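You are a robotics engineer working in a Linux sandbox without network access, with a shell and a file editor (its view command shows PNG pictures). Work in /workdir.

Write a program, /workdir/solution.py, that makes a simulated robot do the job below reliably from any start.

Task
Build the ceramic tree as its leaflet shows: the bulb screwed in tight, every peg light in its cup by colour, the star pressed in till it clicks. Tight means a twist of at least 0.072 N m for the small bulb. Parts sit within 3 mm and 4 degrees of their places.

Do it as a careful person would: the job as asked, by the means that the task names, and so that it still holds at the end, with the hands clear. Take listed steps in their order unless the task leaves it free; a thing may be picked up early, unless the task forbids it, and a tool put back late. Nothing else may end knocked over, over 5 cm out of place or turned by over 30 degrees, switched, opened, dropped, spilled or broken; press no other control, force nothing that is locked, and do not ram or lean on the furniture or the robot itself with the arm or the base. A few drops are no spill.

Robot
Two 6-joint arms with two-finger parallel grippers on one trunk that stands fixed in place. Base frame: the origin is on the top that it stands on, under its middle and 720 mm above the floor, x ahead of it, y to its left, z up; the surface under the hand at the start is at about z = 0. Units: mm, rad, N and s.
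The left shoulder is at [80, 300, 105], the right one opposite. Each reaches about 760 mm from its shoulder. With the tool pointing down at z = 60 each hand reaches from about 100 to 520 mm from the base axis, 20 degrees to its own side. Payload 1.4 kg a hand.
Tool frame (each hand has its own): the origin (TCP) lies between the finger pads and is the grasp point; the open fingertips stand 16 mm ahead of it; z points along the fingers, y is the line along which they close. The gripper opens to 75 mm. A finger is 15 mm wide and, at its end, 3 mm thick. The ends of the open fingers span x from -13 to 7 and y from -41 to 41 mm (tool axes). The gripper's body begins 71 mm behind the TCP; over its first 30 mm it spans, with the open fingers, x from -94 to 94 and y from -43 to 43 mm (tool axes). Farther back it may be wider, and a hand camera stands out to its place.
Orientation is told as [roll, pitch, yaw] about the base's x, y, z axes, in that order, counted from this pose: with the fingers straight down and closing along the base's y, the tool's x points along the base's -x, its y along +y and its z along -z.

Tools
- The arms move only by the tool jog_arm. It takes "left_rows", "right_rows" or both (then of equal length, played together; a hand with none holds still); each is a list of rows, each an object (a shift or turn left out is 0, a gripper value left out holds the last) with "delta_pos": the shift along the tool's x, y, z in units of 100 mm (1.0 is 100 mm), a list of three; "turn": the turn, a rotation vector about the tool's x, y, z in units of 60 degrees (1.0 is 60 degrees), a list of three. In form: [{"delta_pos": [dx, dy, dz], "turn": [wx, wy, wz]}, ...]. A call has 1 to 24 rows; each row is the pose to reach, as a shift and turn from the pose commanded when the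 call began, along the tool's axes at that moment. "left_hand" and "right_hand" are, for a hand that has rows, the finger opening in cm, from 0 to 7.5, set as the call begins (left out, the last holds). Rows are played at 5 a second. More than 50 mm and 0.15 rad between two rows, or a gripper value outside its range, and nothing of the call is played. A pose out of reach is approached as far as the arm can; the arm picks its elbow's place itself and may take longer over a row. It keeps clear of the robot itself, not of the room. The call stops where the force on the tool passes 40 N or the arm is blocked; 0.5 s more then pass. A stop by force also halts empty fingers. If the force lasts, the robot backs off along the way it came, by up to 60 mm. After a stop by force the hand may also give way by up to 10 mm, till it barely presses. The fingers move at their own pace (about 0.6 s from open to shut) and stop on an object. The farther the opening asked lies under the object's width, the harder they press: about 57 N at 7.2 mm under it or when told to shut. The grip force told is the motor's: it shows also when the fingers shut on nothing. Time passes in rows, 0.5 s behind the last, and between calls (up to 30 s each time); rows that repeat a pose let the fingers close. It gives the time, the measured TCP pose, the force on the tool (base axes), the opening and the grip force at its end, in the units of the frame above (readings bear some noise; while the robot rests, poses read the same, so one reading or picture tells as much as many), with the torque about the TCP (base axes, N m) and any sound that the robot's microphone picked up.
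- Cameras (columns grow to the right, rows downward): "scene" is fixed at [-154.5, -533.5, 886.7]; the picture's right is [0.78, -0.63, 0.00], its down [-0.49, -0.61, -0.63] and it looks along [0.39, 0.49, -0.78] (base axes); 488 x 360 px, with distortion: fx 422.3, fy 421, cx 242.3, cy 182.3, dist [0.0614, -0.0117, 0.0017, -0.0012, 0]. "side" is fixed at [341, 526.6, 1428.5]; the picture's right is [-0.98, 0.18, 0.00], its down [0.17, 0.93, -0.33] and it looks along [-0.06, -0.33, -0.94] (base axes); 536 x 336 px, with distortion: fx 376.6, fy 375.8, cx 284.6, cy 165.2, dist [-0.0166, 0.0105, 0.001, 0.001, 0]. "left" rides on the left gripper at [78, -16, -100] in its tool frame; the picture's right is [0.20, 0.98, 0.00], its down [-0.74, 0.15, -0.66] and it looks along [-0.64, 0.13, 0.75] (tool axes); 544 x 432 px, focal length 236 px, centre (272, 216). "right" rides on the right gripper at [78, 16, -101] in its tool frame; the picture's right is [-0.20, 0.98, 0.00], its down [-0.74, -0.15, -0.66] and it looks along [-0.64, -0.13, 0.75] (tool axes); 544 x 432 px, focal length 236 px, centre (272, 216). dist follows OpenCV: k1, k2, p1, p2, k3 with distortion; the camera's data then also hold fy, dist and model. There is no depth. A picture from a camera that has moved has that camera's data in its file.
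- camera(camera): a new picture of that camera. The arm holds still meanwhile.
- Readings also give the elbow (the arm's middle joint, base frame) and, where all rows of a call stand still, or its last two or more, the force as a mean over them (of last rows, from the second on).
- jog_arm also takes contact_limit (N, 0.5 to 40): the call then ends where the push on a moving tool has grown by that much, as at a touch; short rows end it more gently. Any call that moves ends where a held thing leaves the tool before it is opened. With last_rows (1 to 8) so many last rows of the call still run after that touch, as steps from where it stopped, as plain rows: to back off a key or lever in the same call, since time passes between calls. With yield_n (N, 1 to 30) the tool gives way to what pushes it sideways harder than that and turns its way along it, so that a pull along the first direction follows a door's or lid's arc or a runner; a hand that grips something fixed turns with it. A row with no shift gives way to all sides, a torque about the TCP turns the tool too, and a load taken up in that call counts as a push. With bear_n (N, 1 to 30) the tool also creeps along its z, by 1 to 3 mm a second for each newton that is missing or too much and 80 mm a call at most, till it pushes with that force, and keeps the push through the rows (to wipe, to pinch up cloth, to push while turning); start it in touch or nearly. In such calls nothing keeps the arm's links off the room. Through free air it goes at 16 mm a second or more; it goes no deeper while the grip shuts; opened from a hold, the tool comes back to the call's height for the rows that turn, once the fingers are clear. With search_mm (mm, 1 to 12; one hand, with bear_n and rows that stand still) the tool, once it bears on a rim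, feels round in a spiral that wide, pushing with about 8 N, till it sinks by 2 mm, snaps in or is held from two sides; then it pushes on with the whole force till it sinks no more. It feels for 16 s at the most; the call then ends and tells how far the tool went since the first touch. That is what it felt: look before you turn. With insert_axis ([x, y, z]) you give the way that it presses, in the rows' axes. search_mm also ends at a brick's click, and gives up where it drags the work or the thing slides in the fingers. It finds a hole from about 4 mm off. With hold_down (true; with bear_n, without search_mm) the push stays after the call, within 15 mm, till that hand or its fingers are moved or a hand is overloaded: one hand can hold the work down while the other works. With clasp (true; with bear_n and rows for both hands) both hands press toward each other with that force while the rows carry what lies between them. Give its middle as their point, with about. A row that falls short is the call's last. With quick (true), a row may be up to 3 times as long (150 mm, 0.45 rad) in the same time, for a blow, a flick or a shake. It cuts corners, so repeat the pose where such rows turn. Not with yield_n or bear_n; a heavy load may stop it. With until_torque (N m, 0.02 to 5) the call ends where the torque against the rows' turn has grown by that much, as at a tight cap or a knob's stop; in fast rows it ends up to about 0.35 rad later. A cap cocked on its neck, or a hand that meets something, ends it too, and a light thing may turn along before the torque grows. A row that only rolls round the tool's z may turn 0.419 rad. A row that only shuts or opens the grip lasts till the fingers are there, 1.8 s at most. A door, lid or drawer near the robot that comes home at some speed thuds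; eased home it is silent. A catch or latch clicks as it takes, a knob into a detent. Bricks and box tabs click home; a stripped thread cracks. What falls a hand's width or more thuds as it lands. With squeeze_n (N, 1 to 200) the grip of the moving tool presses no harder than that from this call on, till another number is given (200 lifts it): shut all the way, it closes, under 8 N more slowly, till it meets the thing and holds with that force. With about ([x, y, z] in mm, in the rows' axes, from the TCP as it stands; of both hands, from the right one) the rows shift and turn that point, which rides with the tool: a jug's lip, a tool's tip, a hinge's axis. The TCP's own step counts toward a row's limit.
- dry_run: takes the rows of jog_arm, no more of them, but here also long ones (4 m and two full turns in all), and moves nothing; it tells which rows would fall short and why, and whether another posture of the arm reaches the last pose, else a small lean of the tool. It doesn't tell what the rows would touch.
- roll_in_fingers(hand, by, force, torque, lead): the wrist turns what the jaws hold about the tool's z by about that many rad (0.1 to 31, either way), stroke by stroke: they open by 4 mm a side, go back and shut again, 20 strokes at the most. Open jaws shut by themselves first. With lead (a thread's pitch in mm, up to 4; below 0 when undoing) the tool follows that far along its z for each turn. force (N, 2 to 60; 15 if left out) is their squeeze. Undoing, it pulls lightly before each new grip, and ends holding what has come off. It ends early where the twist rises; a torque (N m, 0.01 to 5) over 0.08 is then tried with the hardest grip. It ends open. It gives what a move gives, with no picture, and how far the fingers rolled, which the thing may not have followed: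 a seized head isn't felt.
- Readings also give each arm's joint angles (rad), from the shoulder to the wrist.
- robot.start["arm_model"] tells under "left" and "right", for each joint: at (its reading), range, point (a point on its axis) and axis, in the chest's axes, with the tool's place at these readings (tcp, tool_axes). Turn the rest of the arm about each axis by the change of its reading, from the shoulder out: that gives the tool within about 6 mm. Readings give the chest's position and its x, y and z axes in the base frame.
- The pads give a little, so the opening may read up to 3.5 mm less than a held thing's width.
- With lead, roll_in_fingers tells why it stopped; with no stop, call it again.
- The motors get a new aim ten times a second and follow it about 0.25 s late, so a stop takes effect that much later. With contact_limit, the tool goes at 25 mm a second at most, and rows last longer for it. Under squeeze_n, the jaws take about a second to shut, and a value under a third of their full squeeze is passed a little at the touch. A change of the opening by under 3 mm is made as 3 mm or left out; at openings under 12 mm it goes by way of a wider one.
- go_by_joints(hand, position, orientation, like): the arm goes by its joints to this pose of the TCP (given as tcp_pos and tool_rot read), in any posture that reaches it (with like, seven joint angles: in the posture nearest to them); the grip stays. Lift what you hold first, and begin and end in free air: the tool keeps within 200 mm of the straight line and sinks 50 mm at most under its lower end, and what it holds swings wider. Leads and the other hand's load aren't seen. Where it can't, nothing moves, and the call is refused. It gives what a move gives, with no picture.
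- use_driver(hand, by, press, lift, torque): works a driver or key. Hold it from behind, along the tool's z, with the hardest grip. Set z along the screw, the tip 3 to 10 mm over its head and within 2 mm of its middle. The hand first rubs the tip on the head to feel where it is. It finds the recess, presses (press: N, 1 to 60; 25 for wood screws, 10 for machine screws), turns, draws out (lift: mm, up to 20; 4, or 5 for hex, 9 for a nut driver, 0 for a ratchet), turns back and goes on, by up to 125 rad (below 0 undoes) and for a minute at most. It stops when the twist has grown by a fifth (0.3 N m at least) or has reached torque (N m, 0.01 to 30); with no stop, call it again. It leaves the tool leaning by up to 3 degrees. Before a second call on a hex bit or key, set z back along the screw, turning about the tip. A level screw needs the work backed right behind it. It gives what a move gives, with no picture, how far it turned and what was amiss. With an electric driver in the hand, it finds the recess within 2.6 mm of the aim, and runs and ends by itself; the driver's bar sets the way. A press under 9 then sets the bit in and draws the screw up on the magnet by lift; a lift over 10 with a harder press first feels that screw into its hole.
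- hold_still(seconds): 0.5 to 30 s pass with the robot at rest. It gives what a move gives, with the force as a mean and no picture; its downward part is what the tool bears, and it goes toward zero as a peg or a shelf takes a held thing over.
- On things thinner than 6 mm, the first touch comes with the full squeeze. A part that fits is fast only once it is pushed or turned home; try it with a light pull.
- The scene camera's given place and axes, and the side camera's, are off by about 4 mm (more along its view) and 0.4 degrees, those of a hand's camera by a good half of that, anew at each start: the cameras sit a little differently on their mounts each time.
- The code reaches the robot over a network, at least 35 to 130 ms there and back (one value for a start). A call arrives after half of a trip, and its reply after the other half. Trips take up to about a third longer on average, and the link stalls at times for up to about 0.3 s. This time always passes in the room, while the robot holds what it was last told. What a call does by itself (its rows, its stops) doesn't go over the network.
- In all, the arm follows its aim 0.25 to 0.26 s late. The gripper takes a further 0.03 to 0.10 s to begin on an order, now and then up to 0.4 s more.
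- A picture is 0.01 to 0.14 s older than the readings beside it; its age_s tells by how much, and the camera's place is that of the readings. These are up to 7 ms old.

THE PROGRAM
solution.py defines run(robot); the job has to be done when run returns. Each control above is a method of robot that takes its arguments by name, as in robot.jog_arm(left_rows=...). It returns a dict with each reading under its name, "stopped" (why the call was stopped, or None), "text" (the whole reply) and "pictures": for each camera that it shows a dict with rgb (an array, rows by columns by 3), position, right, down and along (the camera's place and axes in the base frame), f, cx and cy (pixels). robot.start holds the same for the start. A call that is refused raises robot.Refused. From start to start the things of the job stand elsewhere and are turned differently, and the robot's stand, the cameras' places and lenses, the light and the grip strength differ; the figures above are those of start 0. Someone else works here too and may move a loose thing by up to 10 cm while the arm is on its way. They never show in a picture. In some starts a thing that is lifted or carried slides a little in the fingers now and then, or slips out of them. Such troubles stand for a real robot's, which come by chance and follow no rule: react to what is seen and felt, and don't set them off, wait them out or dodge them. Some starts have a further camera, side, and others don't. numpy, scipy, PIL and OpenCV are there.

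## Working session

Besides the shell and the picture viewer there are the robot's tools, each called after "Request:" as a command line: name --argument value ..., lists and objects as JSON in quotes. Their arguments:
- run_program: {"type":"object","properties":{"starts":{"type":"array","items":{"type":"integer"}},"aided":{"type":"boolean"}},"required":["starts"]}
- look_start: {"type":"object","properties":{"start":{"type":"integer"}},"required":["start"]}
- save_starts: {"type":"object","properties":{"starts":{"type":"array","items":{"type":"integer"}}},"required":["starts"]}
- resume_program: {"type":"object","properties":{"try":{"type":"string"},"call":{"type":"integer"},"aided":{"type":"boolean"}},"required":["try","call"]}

Start 0 reads:
time: 0.0
left_tcp_pos: [397.4, 293.7, 117.1]
left_tool_rot: [-0.014, 0.005, 0.005]
left_wrist_force: [-0.2, 0.5, 0.8]
left_wrist_torque: [-0.05, 0.02, 0.01]
left_width: 75.1
left_finger_force: 0.0
left_joint angles: [0.01, 0.431, 0.0, 1.33, 1.384, 1.557, 0.016]
left_elbow: [190.0, 298.8, 345.1]
right_tcp_pos: [397.5, -294.4, 125.0]
right_tool_rot: [0.012, 0.012, -0.005]
right_wrist_force: [0.0, 0.7, 0.4]
right_wrist_torque: [0.06, -0.01, -0.02]
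right_width: 75.1
right_finger_force: 0.2
right_joint angles: [0.009, 0.443, 0.0, 1.285, 1.426, 1.559, 0.014]
right_elbow: [193.0, -299.0, 343.9]
chest position: [0.1, 0.0, 105.1]
chest axes: [[1.0, 0.0, 0.0], [0.0, 1.0, 0.0], [0.0, 0.0, 1.0]]
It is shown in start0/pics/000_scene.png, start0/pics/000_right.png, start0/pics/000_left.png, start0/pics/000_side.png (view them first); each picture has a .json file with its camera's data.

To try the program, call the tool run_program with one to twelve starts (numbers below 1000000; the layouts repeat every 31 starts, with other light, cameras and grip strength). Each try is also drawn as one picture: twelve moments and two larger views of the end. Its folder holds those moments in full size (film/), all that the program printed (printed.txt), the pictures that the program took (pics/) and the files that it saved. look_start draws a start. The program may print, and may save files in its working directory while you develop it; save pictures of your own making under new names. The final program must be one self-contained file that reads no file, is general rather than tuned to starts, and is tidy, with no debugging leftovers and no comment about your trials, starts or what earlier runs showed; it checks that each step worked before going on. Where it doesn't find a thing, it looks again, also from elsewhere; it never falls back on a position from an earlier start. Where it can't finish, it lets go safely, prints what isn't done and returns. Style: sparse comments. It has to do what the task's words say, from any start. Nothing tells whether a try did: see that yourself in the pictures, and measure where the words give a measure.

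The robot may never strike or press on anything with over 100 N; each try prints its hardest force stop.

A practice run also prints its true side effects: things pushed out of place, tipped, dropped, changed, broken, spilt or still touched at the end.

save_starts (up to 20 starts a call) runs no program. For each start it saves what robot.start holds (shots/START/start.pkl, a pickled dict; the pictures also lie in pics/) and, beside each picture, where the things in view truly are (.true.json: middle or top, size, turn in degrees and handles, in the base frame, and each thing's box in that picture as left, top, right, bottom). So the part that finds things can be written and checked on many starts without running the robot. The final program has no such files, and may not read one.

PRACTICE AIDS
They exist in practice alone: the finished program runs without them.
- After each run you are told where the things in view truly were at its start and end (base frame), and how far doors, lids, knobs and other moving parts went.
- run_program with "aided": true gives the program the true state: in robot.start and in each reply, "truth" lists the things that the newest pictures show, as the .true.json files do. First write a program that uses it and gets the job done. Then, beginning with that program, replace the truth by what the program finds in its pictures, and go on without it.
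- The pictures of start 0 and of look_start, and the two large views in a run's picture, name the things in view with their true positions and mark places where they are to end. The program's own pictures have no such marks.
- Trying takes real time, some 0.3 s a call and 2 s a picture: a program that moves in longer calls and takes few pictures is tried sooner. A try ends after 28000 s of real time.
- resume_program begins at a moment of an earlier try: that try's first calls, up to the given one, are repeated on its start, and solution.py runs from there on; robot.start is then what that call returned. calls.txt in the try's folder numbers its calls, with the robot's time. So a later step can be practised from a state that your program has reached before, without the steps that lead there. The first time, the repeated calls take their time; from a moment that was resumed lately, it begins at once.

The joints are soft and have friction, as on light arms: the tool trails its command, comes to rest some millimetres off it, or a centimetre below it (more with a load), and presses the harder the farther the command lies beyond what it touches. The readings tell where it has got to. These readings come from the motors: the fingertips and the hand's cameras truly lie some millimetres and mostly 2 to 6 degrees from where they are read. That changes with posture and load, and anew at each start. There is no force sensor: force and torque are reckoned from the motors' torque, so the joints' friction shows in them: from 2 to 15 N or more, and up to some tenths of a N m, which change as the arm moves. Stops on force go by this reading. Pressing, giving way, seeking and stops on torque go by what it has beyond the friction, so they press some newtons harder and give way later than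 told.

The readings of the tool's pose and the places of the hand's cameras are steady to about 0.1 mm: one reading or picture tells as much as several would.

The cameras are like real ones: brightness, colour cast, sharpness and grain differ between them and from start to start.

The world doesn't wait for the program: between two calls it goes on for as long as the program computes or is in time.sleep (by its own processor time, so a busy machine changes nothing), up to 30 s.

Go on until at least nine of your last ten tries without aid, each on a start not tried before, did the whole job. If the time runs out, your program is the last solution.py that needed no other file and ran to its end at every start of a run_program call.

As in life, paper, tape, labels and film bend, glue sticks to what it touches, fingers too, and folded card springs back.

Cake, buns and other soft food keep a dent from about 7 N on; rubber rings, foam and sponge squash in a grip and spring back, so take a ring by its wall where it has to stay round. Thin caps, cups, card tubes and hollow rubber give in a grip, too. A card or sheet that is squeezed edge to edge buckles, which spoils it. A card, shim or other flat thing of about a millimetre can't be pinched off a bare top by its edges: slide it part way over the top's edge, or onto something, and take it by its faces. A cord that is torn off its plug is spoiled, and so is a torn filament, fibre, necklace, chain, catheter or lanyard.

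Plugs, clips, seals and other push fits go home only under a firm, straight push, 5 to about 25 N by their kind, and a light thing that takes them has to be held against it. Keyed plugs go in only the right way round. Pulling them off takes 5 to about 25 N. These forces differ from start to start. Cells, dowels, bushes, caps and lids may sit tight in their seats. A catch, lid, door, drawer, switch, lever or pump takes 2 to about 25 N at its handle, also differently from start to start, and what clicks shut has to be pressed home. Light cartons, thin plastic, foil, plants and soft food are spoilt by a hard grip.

```bash
cd /workdir; ls -laR . | head -60; cat start0/pics/*.json; nproc; free -g; python3 -c "import sys, numpy, scipy, cv2, PIL; print(sys.version, numpy.__version__, scipy.__version__, cv2.__version__, PIL.__version__)"
```

```text
.:
total 16
drwxr-xr-x  4 agent agent 4096 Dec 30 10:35 .
drwxr-xr-x 22 root  root  4096 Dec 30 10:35 ..
drwxr-xr-x  2 agent agent 4096 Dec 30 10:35 pics
drwxr-xr-x  3 agent agent 4096 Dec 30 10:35 start0

./pics:
total 8
drwxr-xr-x 2 agent agent 4096 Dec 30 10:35 .
drwxr-xr-x 4 agent agent 4096 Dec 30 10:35 ..

./start0:
total 12
drwxr-xr-x 3 agent agent 4096 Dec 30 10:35 .
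drwxr-xr-x 4 agent agent 4096 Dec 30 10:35 ..
drwxr-xr-x 2 agent agent 4096 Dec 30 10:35 pics

./start0/pics:
total 1144
drwxr-xr-x 2 agent agent   4096 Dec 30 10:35 .
drwxr-xr-x 3 agent agent   4096 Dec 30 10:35 ..
-rw-r--r-- 1 agent agent    195 Jan  1  1970 000_left.json
-rw-r--r-- 1 agent agent 272667 Jan  1  1970 000_left.png
-rw-r--r-- 1 agent agent    196 Jan  1  1970 000_right.json
-rw-r--r-- 1 agent agent 330920 Jan  1  1970 000_right.png
-rw-r--r-- 1 agent agent    274 Jan  1  1970 000_scene.json
-rw-r--r-- 1 agent agent 278994 Jan  1  1970 000_scene.png
-rw-r--r-- 1 agent agent    272 Jan  1  1970 000_side.json
-rw-r--r-- 1 agent agent 257419 Jan  1  1970 000_side.png
{"position": [320.3, 277.9, 217.8], "right": [-0.2074, 0.9781, -0.0133], "down": [0.7406, 0.1659, 0.6511], "along": [0.6392, 0.1251, -0.7588], "f": 236.2, "cx": 272.0, "cy": 216.0, "age_s": 0.02}{"position": [320.9, -279.5, 227.5], "right": [0.2095, 0.9778, 0.0083], "down": [0.7452, -0.1651, 0.6461], "along": [0.633, -0.1291, -0.7632], "f": 236.2, "cx": 272.0, "cy": 216.0, "age_s": 0.017}{"position": [-154.5, -533.5, 886.7], "right": [0.7791, -0.6269, 0.0], "down": [-0.4892, -0.608, -0.6254], "along": [0.392, 0.4872, -0.7803], "f": 422.3, "cx": 242.3, "cy": 182.3, "fy": 421.0, "dist": [0.0614, -0.0117, 0.0017, -0.0012, 0], "model": "radial", "age_s": 0.038}{"position": [341.0, 526.6, 1428.5], "right": [-0.9831, 0.1828, 0.0], "down": [0.1723, 0.9265, -0.3345], "along": [-0.0611, -0.3288, -0.9424], "f": 376.6, "cx": 284.6, "cy": 165.2, "fy": 375.8, "dist": [-0.0166, 0.0105, 0.001, 0.001, 0], "model": "radial", "age_s": 0.081}2
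               total        used        free      shared  buff/cache   available
Mem:               3           0           3           0           0           3
Swap:              0           0           0
3.13.15 (main, Aug  5 2026, 12:25:43) [GCC 15.3.0] 2.3.5 1.16.1 4.12.0 12.3.0
```

View /workdir/start0/pics/000_scene.png

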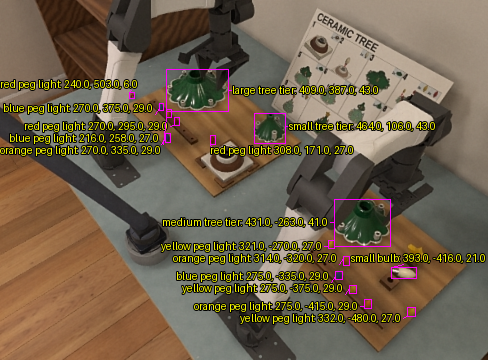

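View /workdir/start0/pics/000_right.png

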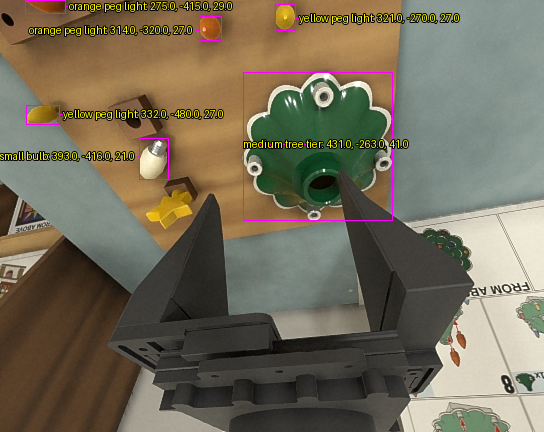

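View /workdir/start0/pics/000_left.png

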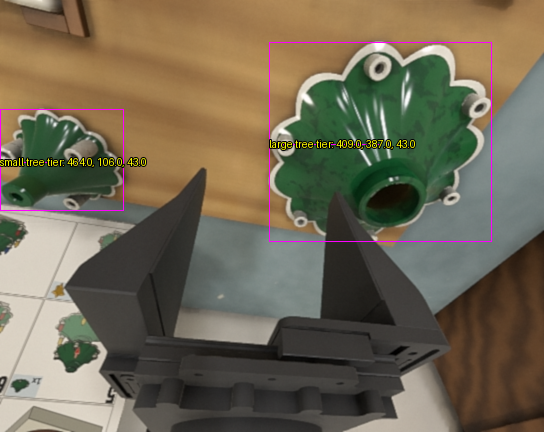

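View /workdir/start0/pics/000_side.png

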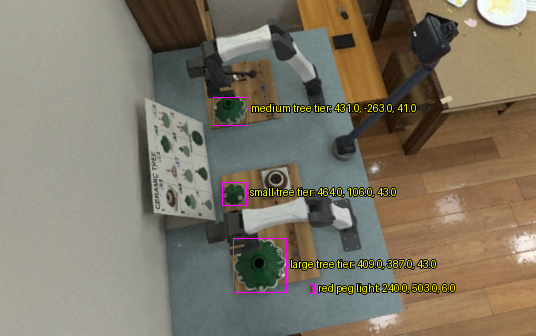

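Request:
save_starts --starts '[0,1,2,3,4,5,6,7,8,9,10,11,12,13,14,15,16,17,18,19]'

```text
shots/0: start.pkl, pics/000_scene.true.json, pics/000_right.true.json, pics/000_left.true.json, pics/000_side.true.json
shots/1: start.pkl, pics/000_scene.true.json, pics/000_right.true.json, pics/000_left.true.json, pics/000_side.true.json
shots/2: start.pkl, pics/000_scene.true.json, pics/000_right.true.json, pics/000_left.true.json, pics/000_side.true.json
shots/3: start.pkl, pics/000_scene.true.json, pics/000_right.true.json, pics/000_left.true.json, pics/000_side.true.json
shots/4: start.pkl, pics/000_scene.true.json, pics/000_right.true.json, pics/000_left.true.json, pics/000_side.true.json
shots/5: start.pkl, pics/000_scene.true.json, pics/000_right.true.json, pics/000_left.true.json, pics/000_side.true.json
shots/6: start.pkl, pics/000_scene.true.json, pics/000_right.true.json, pics/000_left.true.json, pics/000_side.true.json
shots/7: start.pkl, pics/000_scene.true.json, pics/000_right.true.json, pics/000_left.true.json, pics/000_side.true.json
shots/8: start.pkl, pics/000_scene.true.json, pics/000_right.true.json, pics/000_left.true.json, pics/000_side.true.json
shots/9: start.pkl, pics/000_scene.true.json, pics/000_right.true.json, pics/000_left.true.json, pics/000_side.true.json
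shots/10: start.pkl, pics/000_scene.true.json, pics/000_right.true.json, pics/000_left.true.json, pics/000_side.true.json
shots/11: start.pkl, pics/000_scene.true.json, pics/000_right.true.json, pics/000_left.true.json, pics/000_side.true.json
shots/12: start.pkl, pics/000_scene.true.json, pics/000_right.true.json, pics/000_left.true.json, pics/000_side.true.json
shots/13: start.pkl, pics/000_scene.true.json, pics/000_right.true.json, pics/000_left.true.json, pics/000_side.true.json
shots/14: start.pkl, pics/000_scene.true.json, pics/000_right.true.json, pics/000_left.true.json, pics/000_side.true.json
shots/15: start.pkl, pics/000_scene.true.json, pics/000_right.true.json, pics/000_left.true.json, pics/000_side.true.json
shots/16: start.pkl, pics/000_scene.true.json, pics/000_right.true.json, pics/000_left.true.json, pics/000_side.true.json
shots/17: start.pkl, pics/000_scene.true.json, pics/000_right.true.json, pics/000_left.true.json, pics/000_side.true.json
shots/18: start.pkl, pics/000_scene.true.json, pics/000_right.true.json, pics/000_left.true.json, pics/000_side.true.json
shots/19: start.pkl, pics/000_scene.true.json, pics/000_right.true.json, pics/000_left.true.json, pics/000_side.true.json
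```

Request:
save_starts --starts '[20,21,22,23,24,25,26,27,28,29,30,31,32,33,34,35,36,37,38,39]'

```text
shots/20: start.pkl, pics/000_scene.true.json, pics/000_right.true.json, pics/000_left.true.json, pics/000_side.true.json
shots/21: start.pkl, pics/000_scene.true.json, pics/000_right.true.json, pics/000_left.true.json, pics/000_side.true.json
shots/22: start.pkl, pics/000_scene.true.json, pics/000_right.true.json, pics/000_left.true.json, pics/000_side.true.json
shots/23: start.pkl, pics/000_scene.true.json, pics/000_right.true.json, pics/000_left.true.json, pics/000_side.true.json
shots/24: start.pkl, pics/000_scene.true.json, pics/000_right.true.json, pics/000_left.true.json, pics/000_side.true.json
shots/25: start.pkl, pics/000_scene.true.json, pics/000_right.true.json, pics/000_left.true.json, pics/000_side.true.json
shots/26: start.pkl, pics/000_scene.true.json, pics/000_right.true.json, pics/000_left.true.json, pics/000_side.true.json
shots/27: start.pkl, pics/000_scene.true.json, pics/000_right.true.json, pics/000_left.true.json, pics/000_side.true.json
shots/28: start.pkl, pics/000_scene.true.json, pics/000_right.true.json, pics/000_left.true.json, pics/000_side.true.json
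shots/29: start.pkl, pics/000_scene.true.json, pics/000_right.true.json, pics/000_left.true.json, pics/000_side.true.json
shots/30: start.pkl, pics/000_scene.true.json, pics/000_right.true.json, pics/000_left.true.json, pics/000_side.true.json
shots/31: start.pkl, pics/000_scene.true.json, pics/000_right.true.json, pics/000_left.true.json, pics/000_side.true.json
shots/32: start.pkl, pics/000_scene.true.json, pics/000_right.true.json, pics/000_left.true.json, pics/000_side.true.json
shots/33: start.pkl, pics/000_scene.true.json, pics/000_right.true.json, pics/000_left.true.json, pics/000_side.true.json
shots/34: start.pkl, pics/000_scene.true.json, pics/000_right.true.json, pics/000_left.true.json, pics/000_side.true.json
shots/35: start.pkl, pics/000_scene.true.json, pics/000_right.true.json, pics/000_left.true.json, pics/000_side.true.json
shots/36: start.pkl, pics/000_scene.true.json, pics/000_right.true.json, pics/000_left.true.json, pics/000_side.true.json
shots/37: start.pkl, pics/000_scene.true.json, pics/000_right.true.json, pics/000_left.true.json, pics/000_side.true.json
shots/38: start.pkl, pics/000_scene.true.json, pics/000_right.true.json, pics/000_left.true.json, pics/000_side.true.json
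shots/39: start.pkl, pics/000_scene.true.json, pics/000_right.true.json, pics/000_left.true.json, pics/000_side.true.json
```

```bash
cd /workdir; ls shots/0 shots/0/pics; cat shots/0/pics/000_scene.true.json; echo; cat shots/0/pics/000_right.true.json; python3 -c "
import pickle
s=pickle.load(open('shots/0/start.pkl','rb'))
for k,v in s.items():
    if k=='pictures':
        for c,p in v.items(): print(c,{a:(b if a!='rgb' else b.shape) for a,b in p.items()})
    else: print(k,':',v)
"
```

```text
shots/0:
pics
start.pkl

shots/0/pics:
000_left.json
000_left.png
000_left.true.json
000_right.json
000_right.png
000_right.true.json
000_scene.json
000_scene.png
000_scene.true.json
000_side.json
000_side.png
000_side.true.json
{"time_s": 0.0, "things": [{"name": "large tree tier", "centre": [409.0, 387.0, 43.0], "size": [194.0, 194.0, 66.0], "yaw": -96.0, "tilt": 0, "foot_top_z": [10.0, 76.0], "box": [166, 69, 228, 111]}, {"name": "red peg light", "centre": [240.0, 503.0, 6.0], "size": [13.0, 12.0, 33.0], "yaw": 170.0, "tilt": 90, "foot_top_z": [-3.0, 15.0], "box": [129, 92, 134, 98]}, {"name": "yellow peg light", "centre": [321.0, -270.0, 27.0], "size": [13.0, 12.0, 33.0], "yaw": -5.0, "tilt": 0, "foot_top_z": [10.0, 43.0], "box": [328, 240, 334, 248]}, {"name": "red peg light", "centre": [270.0, 295.0, 29.0], "size": [13.0, 12.0, 33.0], "yaw": -90.0, "tilt": 0, "foot_top_z": [12.0, 45.0], "box": [174, 117, 179, 125]}, {"name": "yellow peg light", "centre": [275.0, -375.0, 29.0], "size": [13.0, 12.0, 33.0], "yaw": -90.0, "tilt": 0, "foot_top_z": [12.0, 45.0], "box": [349, 285, 356, 293]}, {"name": "red peg light", "centre": [308.0, 171.0, 27.0], "size": [13.0, 12.0, 33.0], "yaw": 123.0, "tilt": 0, "foot_top_z": [10.0, 43.0], "box": [210, 135, 215, 144]}, {"name": "yellow peg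 light", "centre": [332.0, -480.0, 27.0], "size": [13.0, 12.0, 33.0], "yaw": 79.0, "tilt": 0, "foot_top_z": [10.0, 43.0], "box": [407, 307, 415, 316]}, {"name": "medium tree tier", "centre": [431.0, -263.0, 41.0], "size": [144.0, 144.0, 62.0], "yaw": 169.0, "tilt": 0, "foot_top_z": [10.0, 72.0], "box": [334, 199, 390, 246]}, {"name": "blue peg light", "centre": [270.0, 375.0, 29.0], "size": [13.0, 12.0, 33.0], "yaw": -90.0, "tilt": 0, "foot_top_z": [12.0, 45.0], "box": [159, 103, 163, 110]}, {"name": "blue peg light", "centre": [216.0, 258.0, 27.0], "size": [13.0, 12.0, 33.0], "yaw": 78.0, "tilt": 0, "foot_top_z": [10.0, 43.0], "box": [165, 133, 170, 142]}, {"name": "blue peg light", "centre": [275.0, -335.0, 29.0], "size": [13.0, 12.0, 33.0], "yaw": -90.0, "tilt": 0, "foot_top_z": [12.0, 45.0], "box": [335, 271, 342, 279]}, {"name": "small tree tier", "centre": [464.0, 106.0, 43.0], "size": [94.0, 94.0, 66.0], "yaw": 131.0, "tilt": 0, "foot_top_z": [10.0, 76.0], "box": [254, 113, 285, 143]}, {"name": "orange peg light", "centre": [270.0, 335.0, 29.0], "size": [13.0, 12.0, 33.0], "yaw": -90.0, "tilt": 0, "foot_top_z": [12.0, 45.0], "box": [166, 109, 171, 117]}, {"name": "orange peg light", "centre": [314.0, -320.0, 27.0], "size": [13.0, 12.0, 33.0], "yaw": -72.0, "tilt": 0, "foot_top_z": [10.0, 43.0], "box": [343, 256, 349, 265]}, {"name": "orange peg light", "centre": [275.0, -415.0, 29.0], "size": [13.0, 12.0, 33.0], "yaw": -90.0, "tilt": 0, "foot_top_z": [12.0, 45.0], "box": [364, 299, 371, 308]}, {"name": "small bulb", "centre": [393.0, -416.0, 21.0], "size": [22.0, 22.0, 50.0], "yaw": 31.0, "tilt": 94, "foot_top_z": [5.0, 37.0], "box": [391, 267, 416, 278]}]}
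{"time_s": 0.0, "things": [{"name": "large tree tier", "centre": [409.0, 387.0, 43.0], "size": [194.0, 194.0, 66.0], "yaw": -96.0, "tilt": 0, "foot_top_z": [10.0, 76.0]}, {"name": "red peg light", "centre": [240.0, 503.0, 6.0], "size": [13.0, 12.0, 33.0], "yaw": 170.0, "tilt": 90, "foot_top_z": [-3.0, 15.0]}, {"name": "yellow peg light", "centre": [321.0, -270.0, 27.0], "size": [13.0, 12.0, 33.0], "yaw": -5.0, "tilt": 0, "foot_top_z": [10.0, 43.0], "box": [275, 4, 295, 30]}, {"name": "red peg light", "centre": [270.0, 295.0, 29.0], "size": [13.0, 12.0, 33.0], "yaw": -90.0, "tilt": 0, "foot_top_z": [12.0, 45.0]}, {"name": "yellow peg light", "centre": [275.0, -375.0, 29.0], "size": [13.0, 12.0, 33.0], "yaw": -90.0, "tilt": 0, "foot_top_z": [12.0, 45.0]}, {"name": "red peg light", "centre": [308.0, 171.0, 27.0], "size": [13.0, 12.0, 33.0], "yaw": 123.0, "tilt": 0, "foot_top_z": [10.0, 43.0]}, {"name": "yellow peg light", "centre": [332.0, -480.0, 27.0], "size": [13.0, 12.0, 33.0], "yaw": 79.0, "tilt": 0, "foot_top_z": [10.0, 43.0], "box": [26, 105, 59, 124]}, {"name": "medium tree tier", "centre": [431.0, -263.0, 41.0], "size": [144.0, 144.0, 62.0], "yaw": 169.0, "tilt": 0, "foot_top_z": [10.0, 72.0], "box": [243, 72, 392, 220]}, {"name": "blue peg light", "centre": [270.0, 375.0, 29.0], "size": [13.0, 12.0, 33.0], "yaw": -90.0, "tilt": 0, "foot_top_z": [12.0, 45.0]}, {"name": "blue peg light", "centre": [216.0, 258.0, 27.0], "size": [13.0, 12.0, 33.0], "yaw": 78.0, "tilt": 0, "foot_top_z": [10.0, 43.0]}, {"name": "blue peg light", "centre": [275.0, -335.0, 29.0], "size": [13.0, 12.0, 33.0], "yaw": -90.0, "tilt": 0, "foot_top_z": [12.0, 45.0]}, {"name": "small tree tier", "centre": [464.0, 106.0, 43.0], "size": [94.0, 94.0, 66.0], "yaw": 131.0, "tilt": 0, "foot_top_z": [10.0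, 76.0]}, {"name": "orange peg light", "centre": [270.0, 335.0, 29.0], "size": [13.0, 12.0, 33.0], "yaw": -90.0, "tilt": 0, "foot_top_z": [12.0, 45.0]}, {"name": "orange peg light", "centre": [314.0, -320.0, 27.0], "size": [13.0, 12.0, 33.0], "yaw": -72.0, "tilt": 0, "foot_top_z": [10.0, 43.0], "box": [199, 16, 221, 40]}, {"name": "orange peg light", "centre": [275.0, -415.0, 29.0], "size": [13.0, 12.0, 33.0], "yaw": -90.0, "tilt": 0, "foot_top_z": [12.0, 45.0], "box": [25, 0, 65, 13]}, {"name": "small bulb", "centre": [393.0, -416.0, 21.0], "size": [22.0, 22.0, 50.0], "yaw": 31.0, "tilt": 94, "foot_top_z": [5.0, 37.0], "box": [139, 138, 168, 179]}]}stopped : None
text : time: 0.0
left_tcp_pos: [397.4, 293.7, 117.1]
left_tool_rot: [-0.014, 0.005, 0.005]
left_wrist_force: [-0.2, 0.5, 0.8]
left_wrist_torque: [-0.05, 0.02, 0.01]
left_width: 75.1
left_finger_force: 0.0
left_joint angles: [0.01, 0.431, 0.0, 1.33, 1.384, 1.557, 0.016]
left_elbow: [190.0, 298.8, 345.1]
right_tcp_pos: [397.5, -294.4, 125.0]
right_tool_rot: [0.012, 0.012, -0.005]
right_wrist_force: [0.0, 0.7, 0.4]
right_wrist_torque: [0.06, -0.01, -0.02]
right_width: 75.1
right_finger_force: 0.2
right_joint angles: [0.009, 0.443, 0.0, 1.285, 1.426, 1.559, 0.014]
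right_elbow: [193.0, -299.0, 343.9]
chest position: [0.1, 0.0, 105.1]
chest axes: [[1.0, 0.0, 0.0], [0.0, 1.0, 0.0], [0.0, 0.0, 1.0]]
time : 0.0
left_tcp_pos : [397.4, 293.7, 117.1]
left_tool_rot : [-0.014, 0.005, 0.005]
left_wrist_force : [-0.2, 0.5, 0.8]
left_wrist_torque : [-0.05, 0.02, 0.01]
left_width : 75.1
left_finger_force : 0.0
left_joint angles : [0.01, 0.431, 0.0, 1.33, 1.384, 1.557, 0.016]
left_elbow : [190.0, 298.8, 345.1]
right_tcp_pos : [397.5, -294.4, 125.0]
right_tool_rot : [0.012, 0.012, -0.005]
right_wrist_force : [0.0, 0.7, 0.4]
right_wrist_torque : [0.06, -0.01, -0.02]
right_width : 75.1
right_finger_force : 0.2
right_joint angles : [0.009, 0.443, 0.0, 1.285, 1.426, 1.559, 0.014]
right_elbow : [193.0, -299.0, 343.9]
chest position : [0.1, 0.0, 105.1]
chest axes : [[1.0, 0.0, 0.0], [0.0, 1.0, 0.0], [0.0, 0.0, 1.0]]
scene {'position': array([-154.5, -533.5,  886.7]), 'right': array([ 0.7791, -0.6269,  0.    ]), 'down': array([-0.4892, -0.608 , -0.6254]), 'along': array([ 0.392 ,  0.4872, -0.7803]), 'f': 422.3, 'cx': 242.3, 'cy': 182.3, 'fy': 421.0, 'dist': array([ 0.0614, -0.0117,  0.0017, -0.0012,  0.    ]), 'model': 'radial', 'age_s': 0.038, 'rgb': (360, 488, 3)}
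right {'position': array([ 320.9, -279.5,  227.5]), 'right': array([0.2095, 0.9778, 0.0083]), 'down': array([ 0.7452, -0.1651,  0.6461]), 'along': array([ 0.633 , -0.1291, -0.7632]), 'f': 236.2, 'cx': 272.0, 'cy': 216.0, 'age_s': 0.017, 'rgb': (432, 544, 3)}
left {'position': array([320.3, 277.9, 217.8]), 'right': array([-0.2074,  0.9781, -0.0133]), 'down': array([0.7406, 0.1659, 0.6511]), 'along': array([ 0.6392,  0.1251, -0.7588]), 'f': 236.2, 'cx': 272.0, 'cy': 216.0, 'age_s': 0.02, 'rgb': (432, 544, 3)}
side {'position': array([ 341. ,  526.6, 1428.5]), 'right': array([-0.9831,  0.1828,  0.    ]), 'down': array([ 0.1723,  0.9265, -0.3345]), 'along': array([-0.0611, -0.3288, -0.9424]), 'f': 376.6, 'cx': 284.6, 'cy': 165.2, 'fy': 375.8, 'dist': array([-0.0166,  0.0105,  0.001 ,  0.001 ,  0.    ]), 'model': 'radial', 'age_s': 0.081, 'rgb': (336, 536, 3)}
arm_model : {'left': {'at': [0.00977, 0.43179, 0.0, 1.33012, 1.38405, 1.55683, 0.01536], 'range': [[-2.58309, 3.01942], [-1.53589, 2.05949], [0.0, 0.0], [0.03491, 3.05433], [-1.53589, 1.53589], [0.03491, 3.10669], [-2.05949, 2.05949]], 'point': [[60.0, 300.0, -40.9], [80.0, 299.8, 0.0], [80.0, 299.8, 0.0], [190.5, 298.7, 239.8], [442.4, 296.3, 252.2], [481.6, 295.9, 178.0], [441.9, 295.8, 142.9]], 'axis': [[0.0, 0.0, -1.0], [0.0097, 1.0, 0.0], [0.0, 0.0, 0.0], [0.0097, 1.0, 0.0], [0.0097, 1.0, 0.0], [0.9999, -0.0097, -0.0044], [0.0045, 0.014, 0.9999]], 'slides': [False, False, False, False, False, False, False], 'tcp': [397.3, 293.7, 12.1], 'tool_axes': [[-1.0, -0.0057, 0.0046], [-0.0057, 0.9999, -0.014], [-0.0045, -0.014, -0.9999]]}, 'right': {'at': [0.00908, 0.44296, 0.0, 1.28439, 1.42646, 1.5591, 0.01449], 'range': [[-2.58309, 3.01942], [-1.53589, 2.05949], [0.0, 0.0], [0.03491, 3.05433], [-1.53589, 1.53589], [0.03491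, 3.10669], [-2.05949, 2.05949]], 'point': [[60.0, -300.0, -40.9], [80.0, -299.8, 0.0], [80.0, -299.8, 0.0], [193.2, -298.8, 238.6], [444.5, -296.5, 259.6], [483.1, -296.1, 185.1], [443.2, -296.1, 150.3]], 'axis': [[0.0, 0.0, 1.0], [-0.0091, 1.0, 0.0], [0.0, 0.0, 0.0], [-0.0091, 1.0, 0.0], [-0.0091, 1.0, 0.0], [-0.9999, -0.0091, 0.0123], [-0.0124, 0.0115, -0.9999]], 'slides': [False, False, False, False, False, False, False], 'tcp': [397.5, -294.3, 19.9], 'tool_axes': [[-0.9999, 0.0054, 0.0125], [0.0056, 0.9999, 0.0115], [-0.0124, 0.0115, -0.9999]]}}
```

```bash
cd /workdir; mkdir -p v; cat > mont.py <<'E'
import cv2,sys,numpy as np
def mont(files,out,cols=3,W=600,H=450,labels=None):
    ims=[]
    for i,f in enumerate(files):
        im=cv2.imread(f) if isinstance(f,str) else f
        if im is None: im=np.zeros((H,W,3),np.uint8)
        s=min(W/im.shape[1],H/im.shape[0])
        im=cv2.resize(im,None,fx=s,fy=s,interpolation=cv2.INTER_CUBIC if s>1 else cv2.INTER_AREA)
        c=np.zeros((H,W,3),np.uint8); c[:im.shape[0],:im.shape[1]]=im[:H,:W]
        lab=labels[i] if labels else (f[-28:] if isinstance(f,str) else str(i))
        cv2.putText(c,lab,(4,14),0,0.45,(0,255,255),1)
        ims.append(c)
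    while len(ims)%cols: ims.append(np.zeros((H,W,3),np.uint8))
    cv2.imwrite(out,np.vstack([np.hstack(ims[i:i+cols]) for i in range(0,len(ims),cols)]))
if __name__=='__main__':
    mont(sys.argv[5:],sys.argv[1],int(sys.argv[2]),int(sys.argv[3]),int(sys.argv[4]))
E
python3 mont.py v/a.png 3 620 460 shots/{0,1,2,3,4,5,6,7,8}/pics/000_scene.png
python3 mont.py v/b.png 1 1600 1200 shots/0/pics/000_scene.png
python3 - <<'E'
import pickle
for i in range(40):
    s=pickle.load(open(f'/workdir/shots/{i}/start.pkl','rb'))
    print(i,{c:(p['rgb'].shape[:2],np.round(p['position']).tolist() if (np:=__import__('numpy')) else 0,p['f']) for c,p in s['pictures'].items() if c!='left'})
E
```

```text
0 {'scene': ((360, 488), [-154.0, -534.0, 887.0], 422.3), 'right': ((432, 544), [321.0, -280.0, 228.0], 236.2), 'side': ((336, 536), [341.0, 527.0, 1428.0], 376.6)}
1 {'scene': ((360, 488), [-306.0, -708.0, 1166.0], 480.5), 'right': ((432, 544), [322.0, -279.0, 227.0], 236.2), 'side': ((336, 536), [341.0, -318.0, 1144.0], 305.3)}
2 {'scene': ((360, 488), [-64.0, 564.0, 1042.0], 381.2), 'right': ((432, 544), [321.0, -279.0, 227.0], 236.2), 'side': ((336, 536), [-175.0, -769.0, 1188.0], 429.3)}
3 {'scene': ((360, 488), [-198.0, -601.0, 856.0], 419.5), 'right': ((432, 544), [321.0, -279.0, 227.0], 236.2), 'side': ((336, 536), [528.0, 476.0, 1492.0], 346.6)}
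4 {'scene': ((360, 488), [-256.0, -894.0, 1098.0], 480.5), 'right': ((432, 544), [320.0, -279.0, 227.0], 236.2), 'side': ((336, 536), [-98.0, -911.0, 454.0], 439.2)}
5 {'scene': ((360, 488), [-115.0, 506.0, 998.0], 385.2), 'right': ((432, 544), [321.0, -280.0, 227.0], 236.2), 'side': ((336, 536), [526.0, -300.0, 1130.0], 320.2)}
6 {'scene': ((360, 488), [-116.0, -793.0, 1242.0], 480.5), 'right': ((432, 544), [321.0, -278.0, 227.0], 236.2), 'side': ((336, 536), [357.0, -268.0, 1193.0], 295.3)}
7 {'scene': ((360, 488), [-202.0, -736.0, 1208.0], 480.5), 'right': ((432, 544), [321.0, -279.0, 227.0], 236.2), 'side': ((336, 536), [342.0, -293.0, 1143.0], 293.6)}
8 {'scene': ((360, 488), [-380.0, -672.0, 1210.0], 480.5), 'right': ((432, 544), [319.0, -282.0, 232.0], 236.2), 'side': ((336, 536), [378.0, -276.0, 1211.0], 288.6)}
9 {'scene': ((360, 488), [-251.0, 492.0, 883.0], 388.4), 'right': ((432, 544), [321.0, -280.0, 227.0], 236.2), 'side': ((336, 536), [479.0, -437.0, 1511.0], 387.4)}
10 {'scene': ((360, 488), [-227.0, -746.0, 1094.0], 480.5), 'right': ((432, 544), [322.0, -280.0, 227.0], 236.2), 'side': ((336, 536), [332.0, 201.0, 1141.0], 285.8)}
11 {'scene': ((360, 488), [-454.0, 1046.0, 850.0], 480.5), 'right': ((432, 544), [322.0, -279.0, 227.0], 236.2), 'side': ((336, 536), [66.0, 244.0, 1180.0], 355.0)}
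12 {'scene': ((360, 488), [-165.0, -485.0, 927.0], 400.9), 'right': ((432, 544), [320.0, -279.0, 228.0], 236.2), 'side': ((336, 536), [389.0, -314.0, 1138.0], 295.7)}
13 {'scene': ((360, 488), [-400.0, -968.0, 1435.0], 480.5), 'right': ((432, 544), [321.0, -279.0, 227.0], 236.2), 'side': ((336, 536), [-114.0, 177.0, 1154.0], 457.4)}
14 {'scene': ((360, 488), [192.0, 921.0, 1328.0], 480.5), 'right': ((432, 544), [320.0, -279.0, 227.0], 236.2), 'side': ((336, 536), [-72.0, 248.0, 1186.0], 401.0)}
15 {'scene': ((360, 488), [-117.0, -883.0, 1158.0], 480.5), 'right': ((432, 544), [321.0, -278.0, 227.0], 236.2), 'side': ((336, 536), [536.0, -434.0, 1457.0], 409.0)}
16 {'scene': ((360, 488), [-597.0, -851.0, 1458.0], 480.5), 'right': ((432, 544), [320.0, -280.0, 227.0], 236.2), 'side': ((336, 536), [-178.0, -416.0, 990.0], 387.3)}
17 {'scene': ((360, 488), [-115.0, -610.0, 908.0], 379.1), 'right': ((432, 544), [322.0, -278.0, 227.0], 236.2), 'side': ((336, 536), [408.0, 284.0, 1559.0], 354.1)}
18 {'scene': ((360, 488), [-147.0, -872.0, 1134.0], 480.5), 'right': ((432, 544), [320.0, -279.0, 227.0], 236.2), 'side': ((336, 536), [320.0, 269.0, 1202.0], 271.1)}
19 {'scene': ((360, 488), [-140.0, 780.0, 1290.0], 480.5), 'right': ((432, 544), [318.0, -280.0, 233.0], 236.2), 'side': ((336, 536), [367.0, 295.0, 1208.0], 253.8)}
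20 {'scene': ((360, 488), [-280.0, 566.0, 912.0], 374.9), 'right': ((432, 544), [319.0, -280.0, 231.0], 236.2), 'side': ((336, 536), [404.0, 419.0, 1168.0], 261.3)}
21 {'scene': ((360, 488), [-426.0, 1263.0, 1217.0], 480.5), 'right': ((432, 544), [321.0, -279.0, 227.0], 236.2), 'side': ((336, 536), [-224.0, -862.0, 408.0], 446.6)}
22 {'scene': ((360, 488), [-525.0, 984.0, 1434.0], 480.5), 'right': ((432, 544), [321.0, -278.0, 227.0], 236.2), 'side': ((336, 536), [307.0, -356.0, 1159.0], 307.0)}
23 {'scene': ((360, 488), [44.0, 614.0, 1048.0], 429.4), 'right': ((432, 544), [321.0, -280.0, 226.0], 236.2), 'side': ((336, 536), [335.0, -142.0, 1255.0], 303.8)}
24 {'scene': ((360, 488), [-286.0, -978.0, 1533.0], 480.5), 'right': ((432, 544), [321.0, -280.0, 227.0], 236.2), 'side': ((336, 536), [461.0, 414.0, 1142.0], 257.3)}
25 {'scene': ((360, 488), [-266.0, -558.0, 862.0], 435.5), 'right': ((432, 544), [321.0, -279.0, 227.0], 236.2), 'side': ((336, 536), [212.0, -326.0, 1539.0], 382.6)}
26 {'scene': ((360, 488), [-163.0, 579.0, 974.0], 401.6), 'right': ((432, 544), [321.0, -278.0, 227.0], 236.2), 'side': ((336, 536), [391.0, -671.0, 974.0], 307.4)}
27 {'scene': ((360, 488), [-186.0, -722.0, 676.0], 409.5), 'right': ((432, 544), [321.0, -280.0, 228.0], 236.2), 'side': ((336, 536), [-773.0, 1302.0, 766.0], 457.4)}
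28 {'scene': ((360, 488), [-166.0, -629.0, 887.0], 440.1), 'right': ((432, 544), [322.0, -278.0, 227.0], 236.2), 'side': ((336, 536), [538.0, -409.0, 1507.0], 411.4)}
29 {'scene': ((360, 488), [-58.0, -602.0, 949.0], 429.5), 'right': ((432, 544), [321.0, -280.0, 228.0], 236.2), 'side': ((336, 536), [527.0, -254.0, 1547.0], 418.8)}
30 {'scene': ((360, 488), [-587.0, -1053.0, 1326.0], 480.5), 'right': ((432, 544), [321.0, -279.0, 227.0], 236.2), 'side': ((336, 536), [354.0, -516.0, 1477.0], 398.6)}
31 {'scene': ((360, 488), [-339.0, -604.0, 1202.0], 480.5), 'right': ((432, 544), [320.0, -278.0, 227.0], 236.2), 'side': ((336, 536), [349.0, 469.0, 1450.0], 370.7)}
32 {'scene': ((360, 488), [-124.0, -814.0, 1173.0], 480.5), 'right': ((432, 544), [322.0, -280.0, 227.0], 236.2), 'side': ((336, 536), [-341.0, 759.0, 1173.0], 457.4)}
33 {'scene': ((360, 488), [-484.0, -661.0, 1069.0], 480.5), 'right': ((432, 544), [320.0, -278.0, 227.0], 236.2), 'side': ((336, 536), [467.0, 408.0, 1541.0], 342.8)}
34 {'scene': ((360, 488), [-486.0, 899.0, 933.0], 480.5), 'right': ((432, 544), [320.0, -280.0, 227.0], 236.2), 'side': ((336, 536), [-641.0, -969.0, 421.0], 457.4)}
35 {'scene': ((360, 488), [-429.0, -914.0, 1554.0], 480.5), 'right': ((432, 544), [320.0, -279.0, 227.0], 236.2), 'side': ((336, 536), [380.0, 477.0, 1532.0], 356.7)}
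36 {'scene': ((360, 488), [-92.0, 6.0, 629.0], 185.2), 'right': ((432, 544), [320.0, -280.0, 227.0], 236.2), 'side': ((336, 536), [438.0, 303.0, 1161.0], 266.0)}
37 {'scene': ((360, 488), [-229.0, 534.0, 938.0], 370.1), 'right': ((432, 544), [320.0, -279.0, 227.0], 236.2), 'side': ((336, 536), [500.0, -227.0, 1549.0], 419.6)}
38 {'scene': ((360, 488), [-435.0, -704.0, 1087.0], 480.5), 'right': ((432, 544), [320.0, -279.0, 227.0], 236.2), 'side': ((336, 536), [336.0, -161.0, 1176.0], 297.0)}
39 {'scene': ((360, 488), [-549.0, -812.0, 1552.0], 480.5), 'right': ((432, 544), [320.0, -281.0, 232.0], 236.2), 'side': ((336, 536), [-95.0, 377.0, 1487.0], 457.4)}
```

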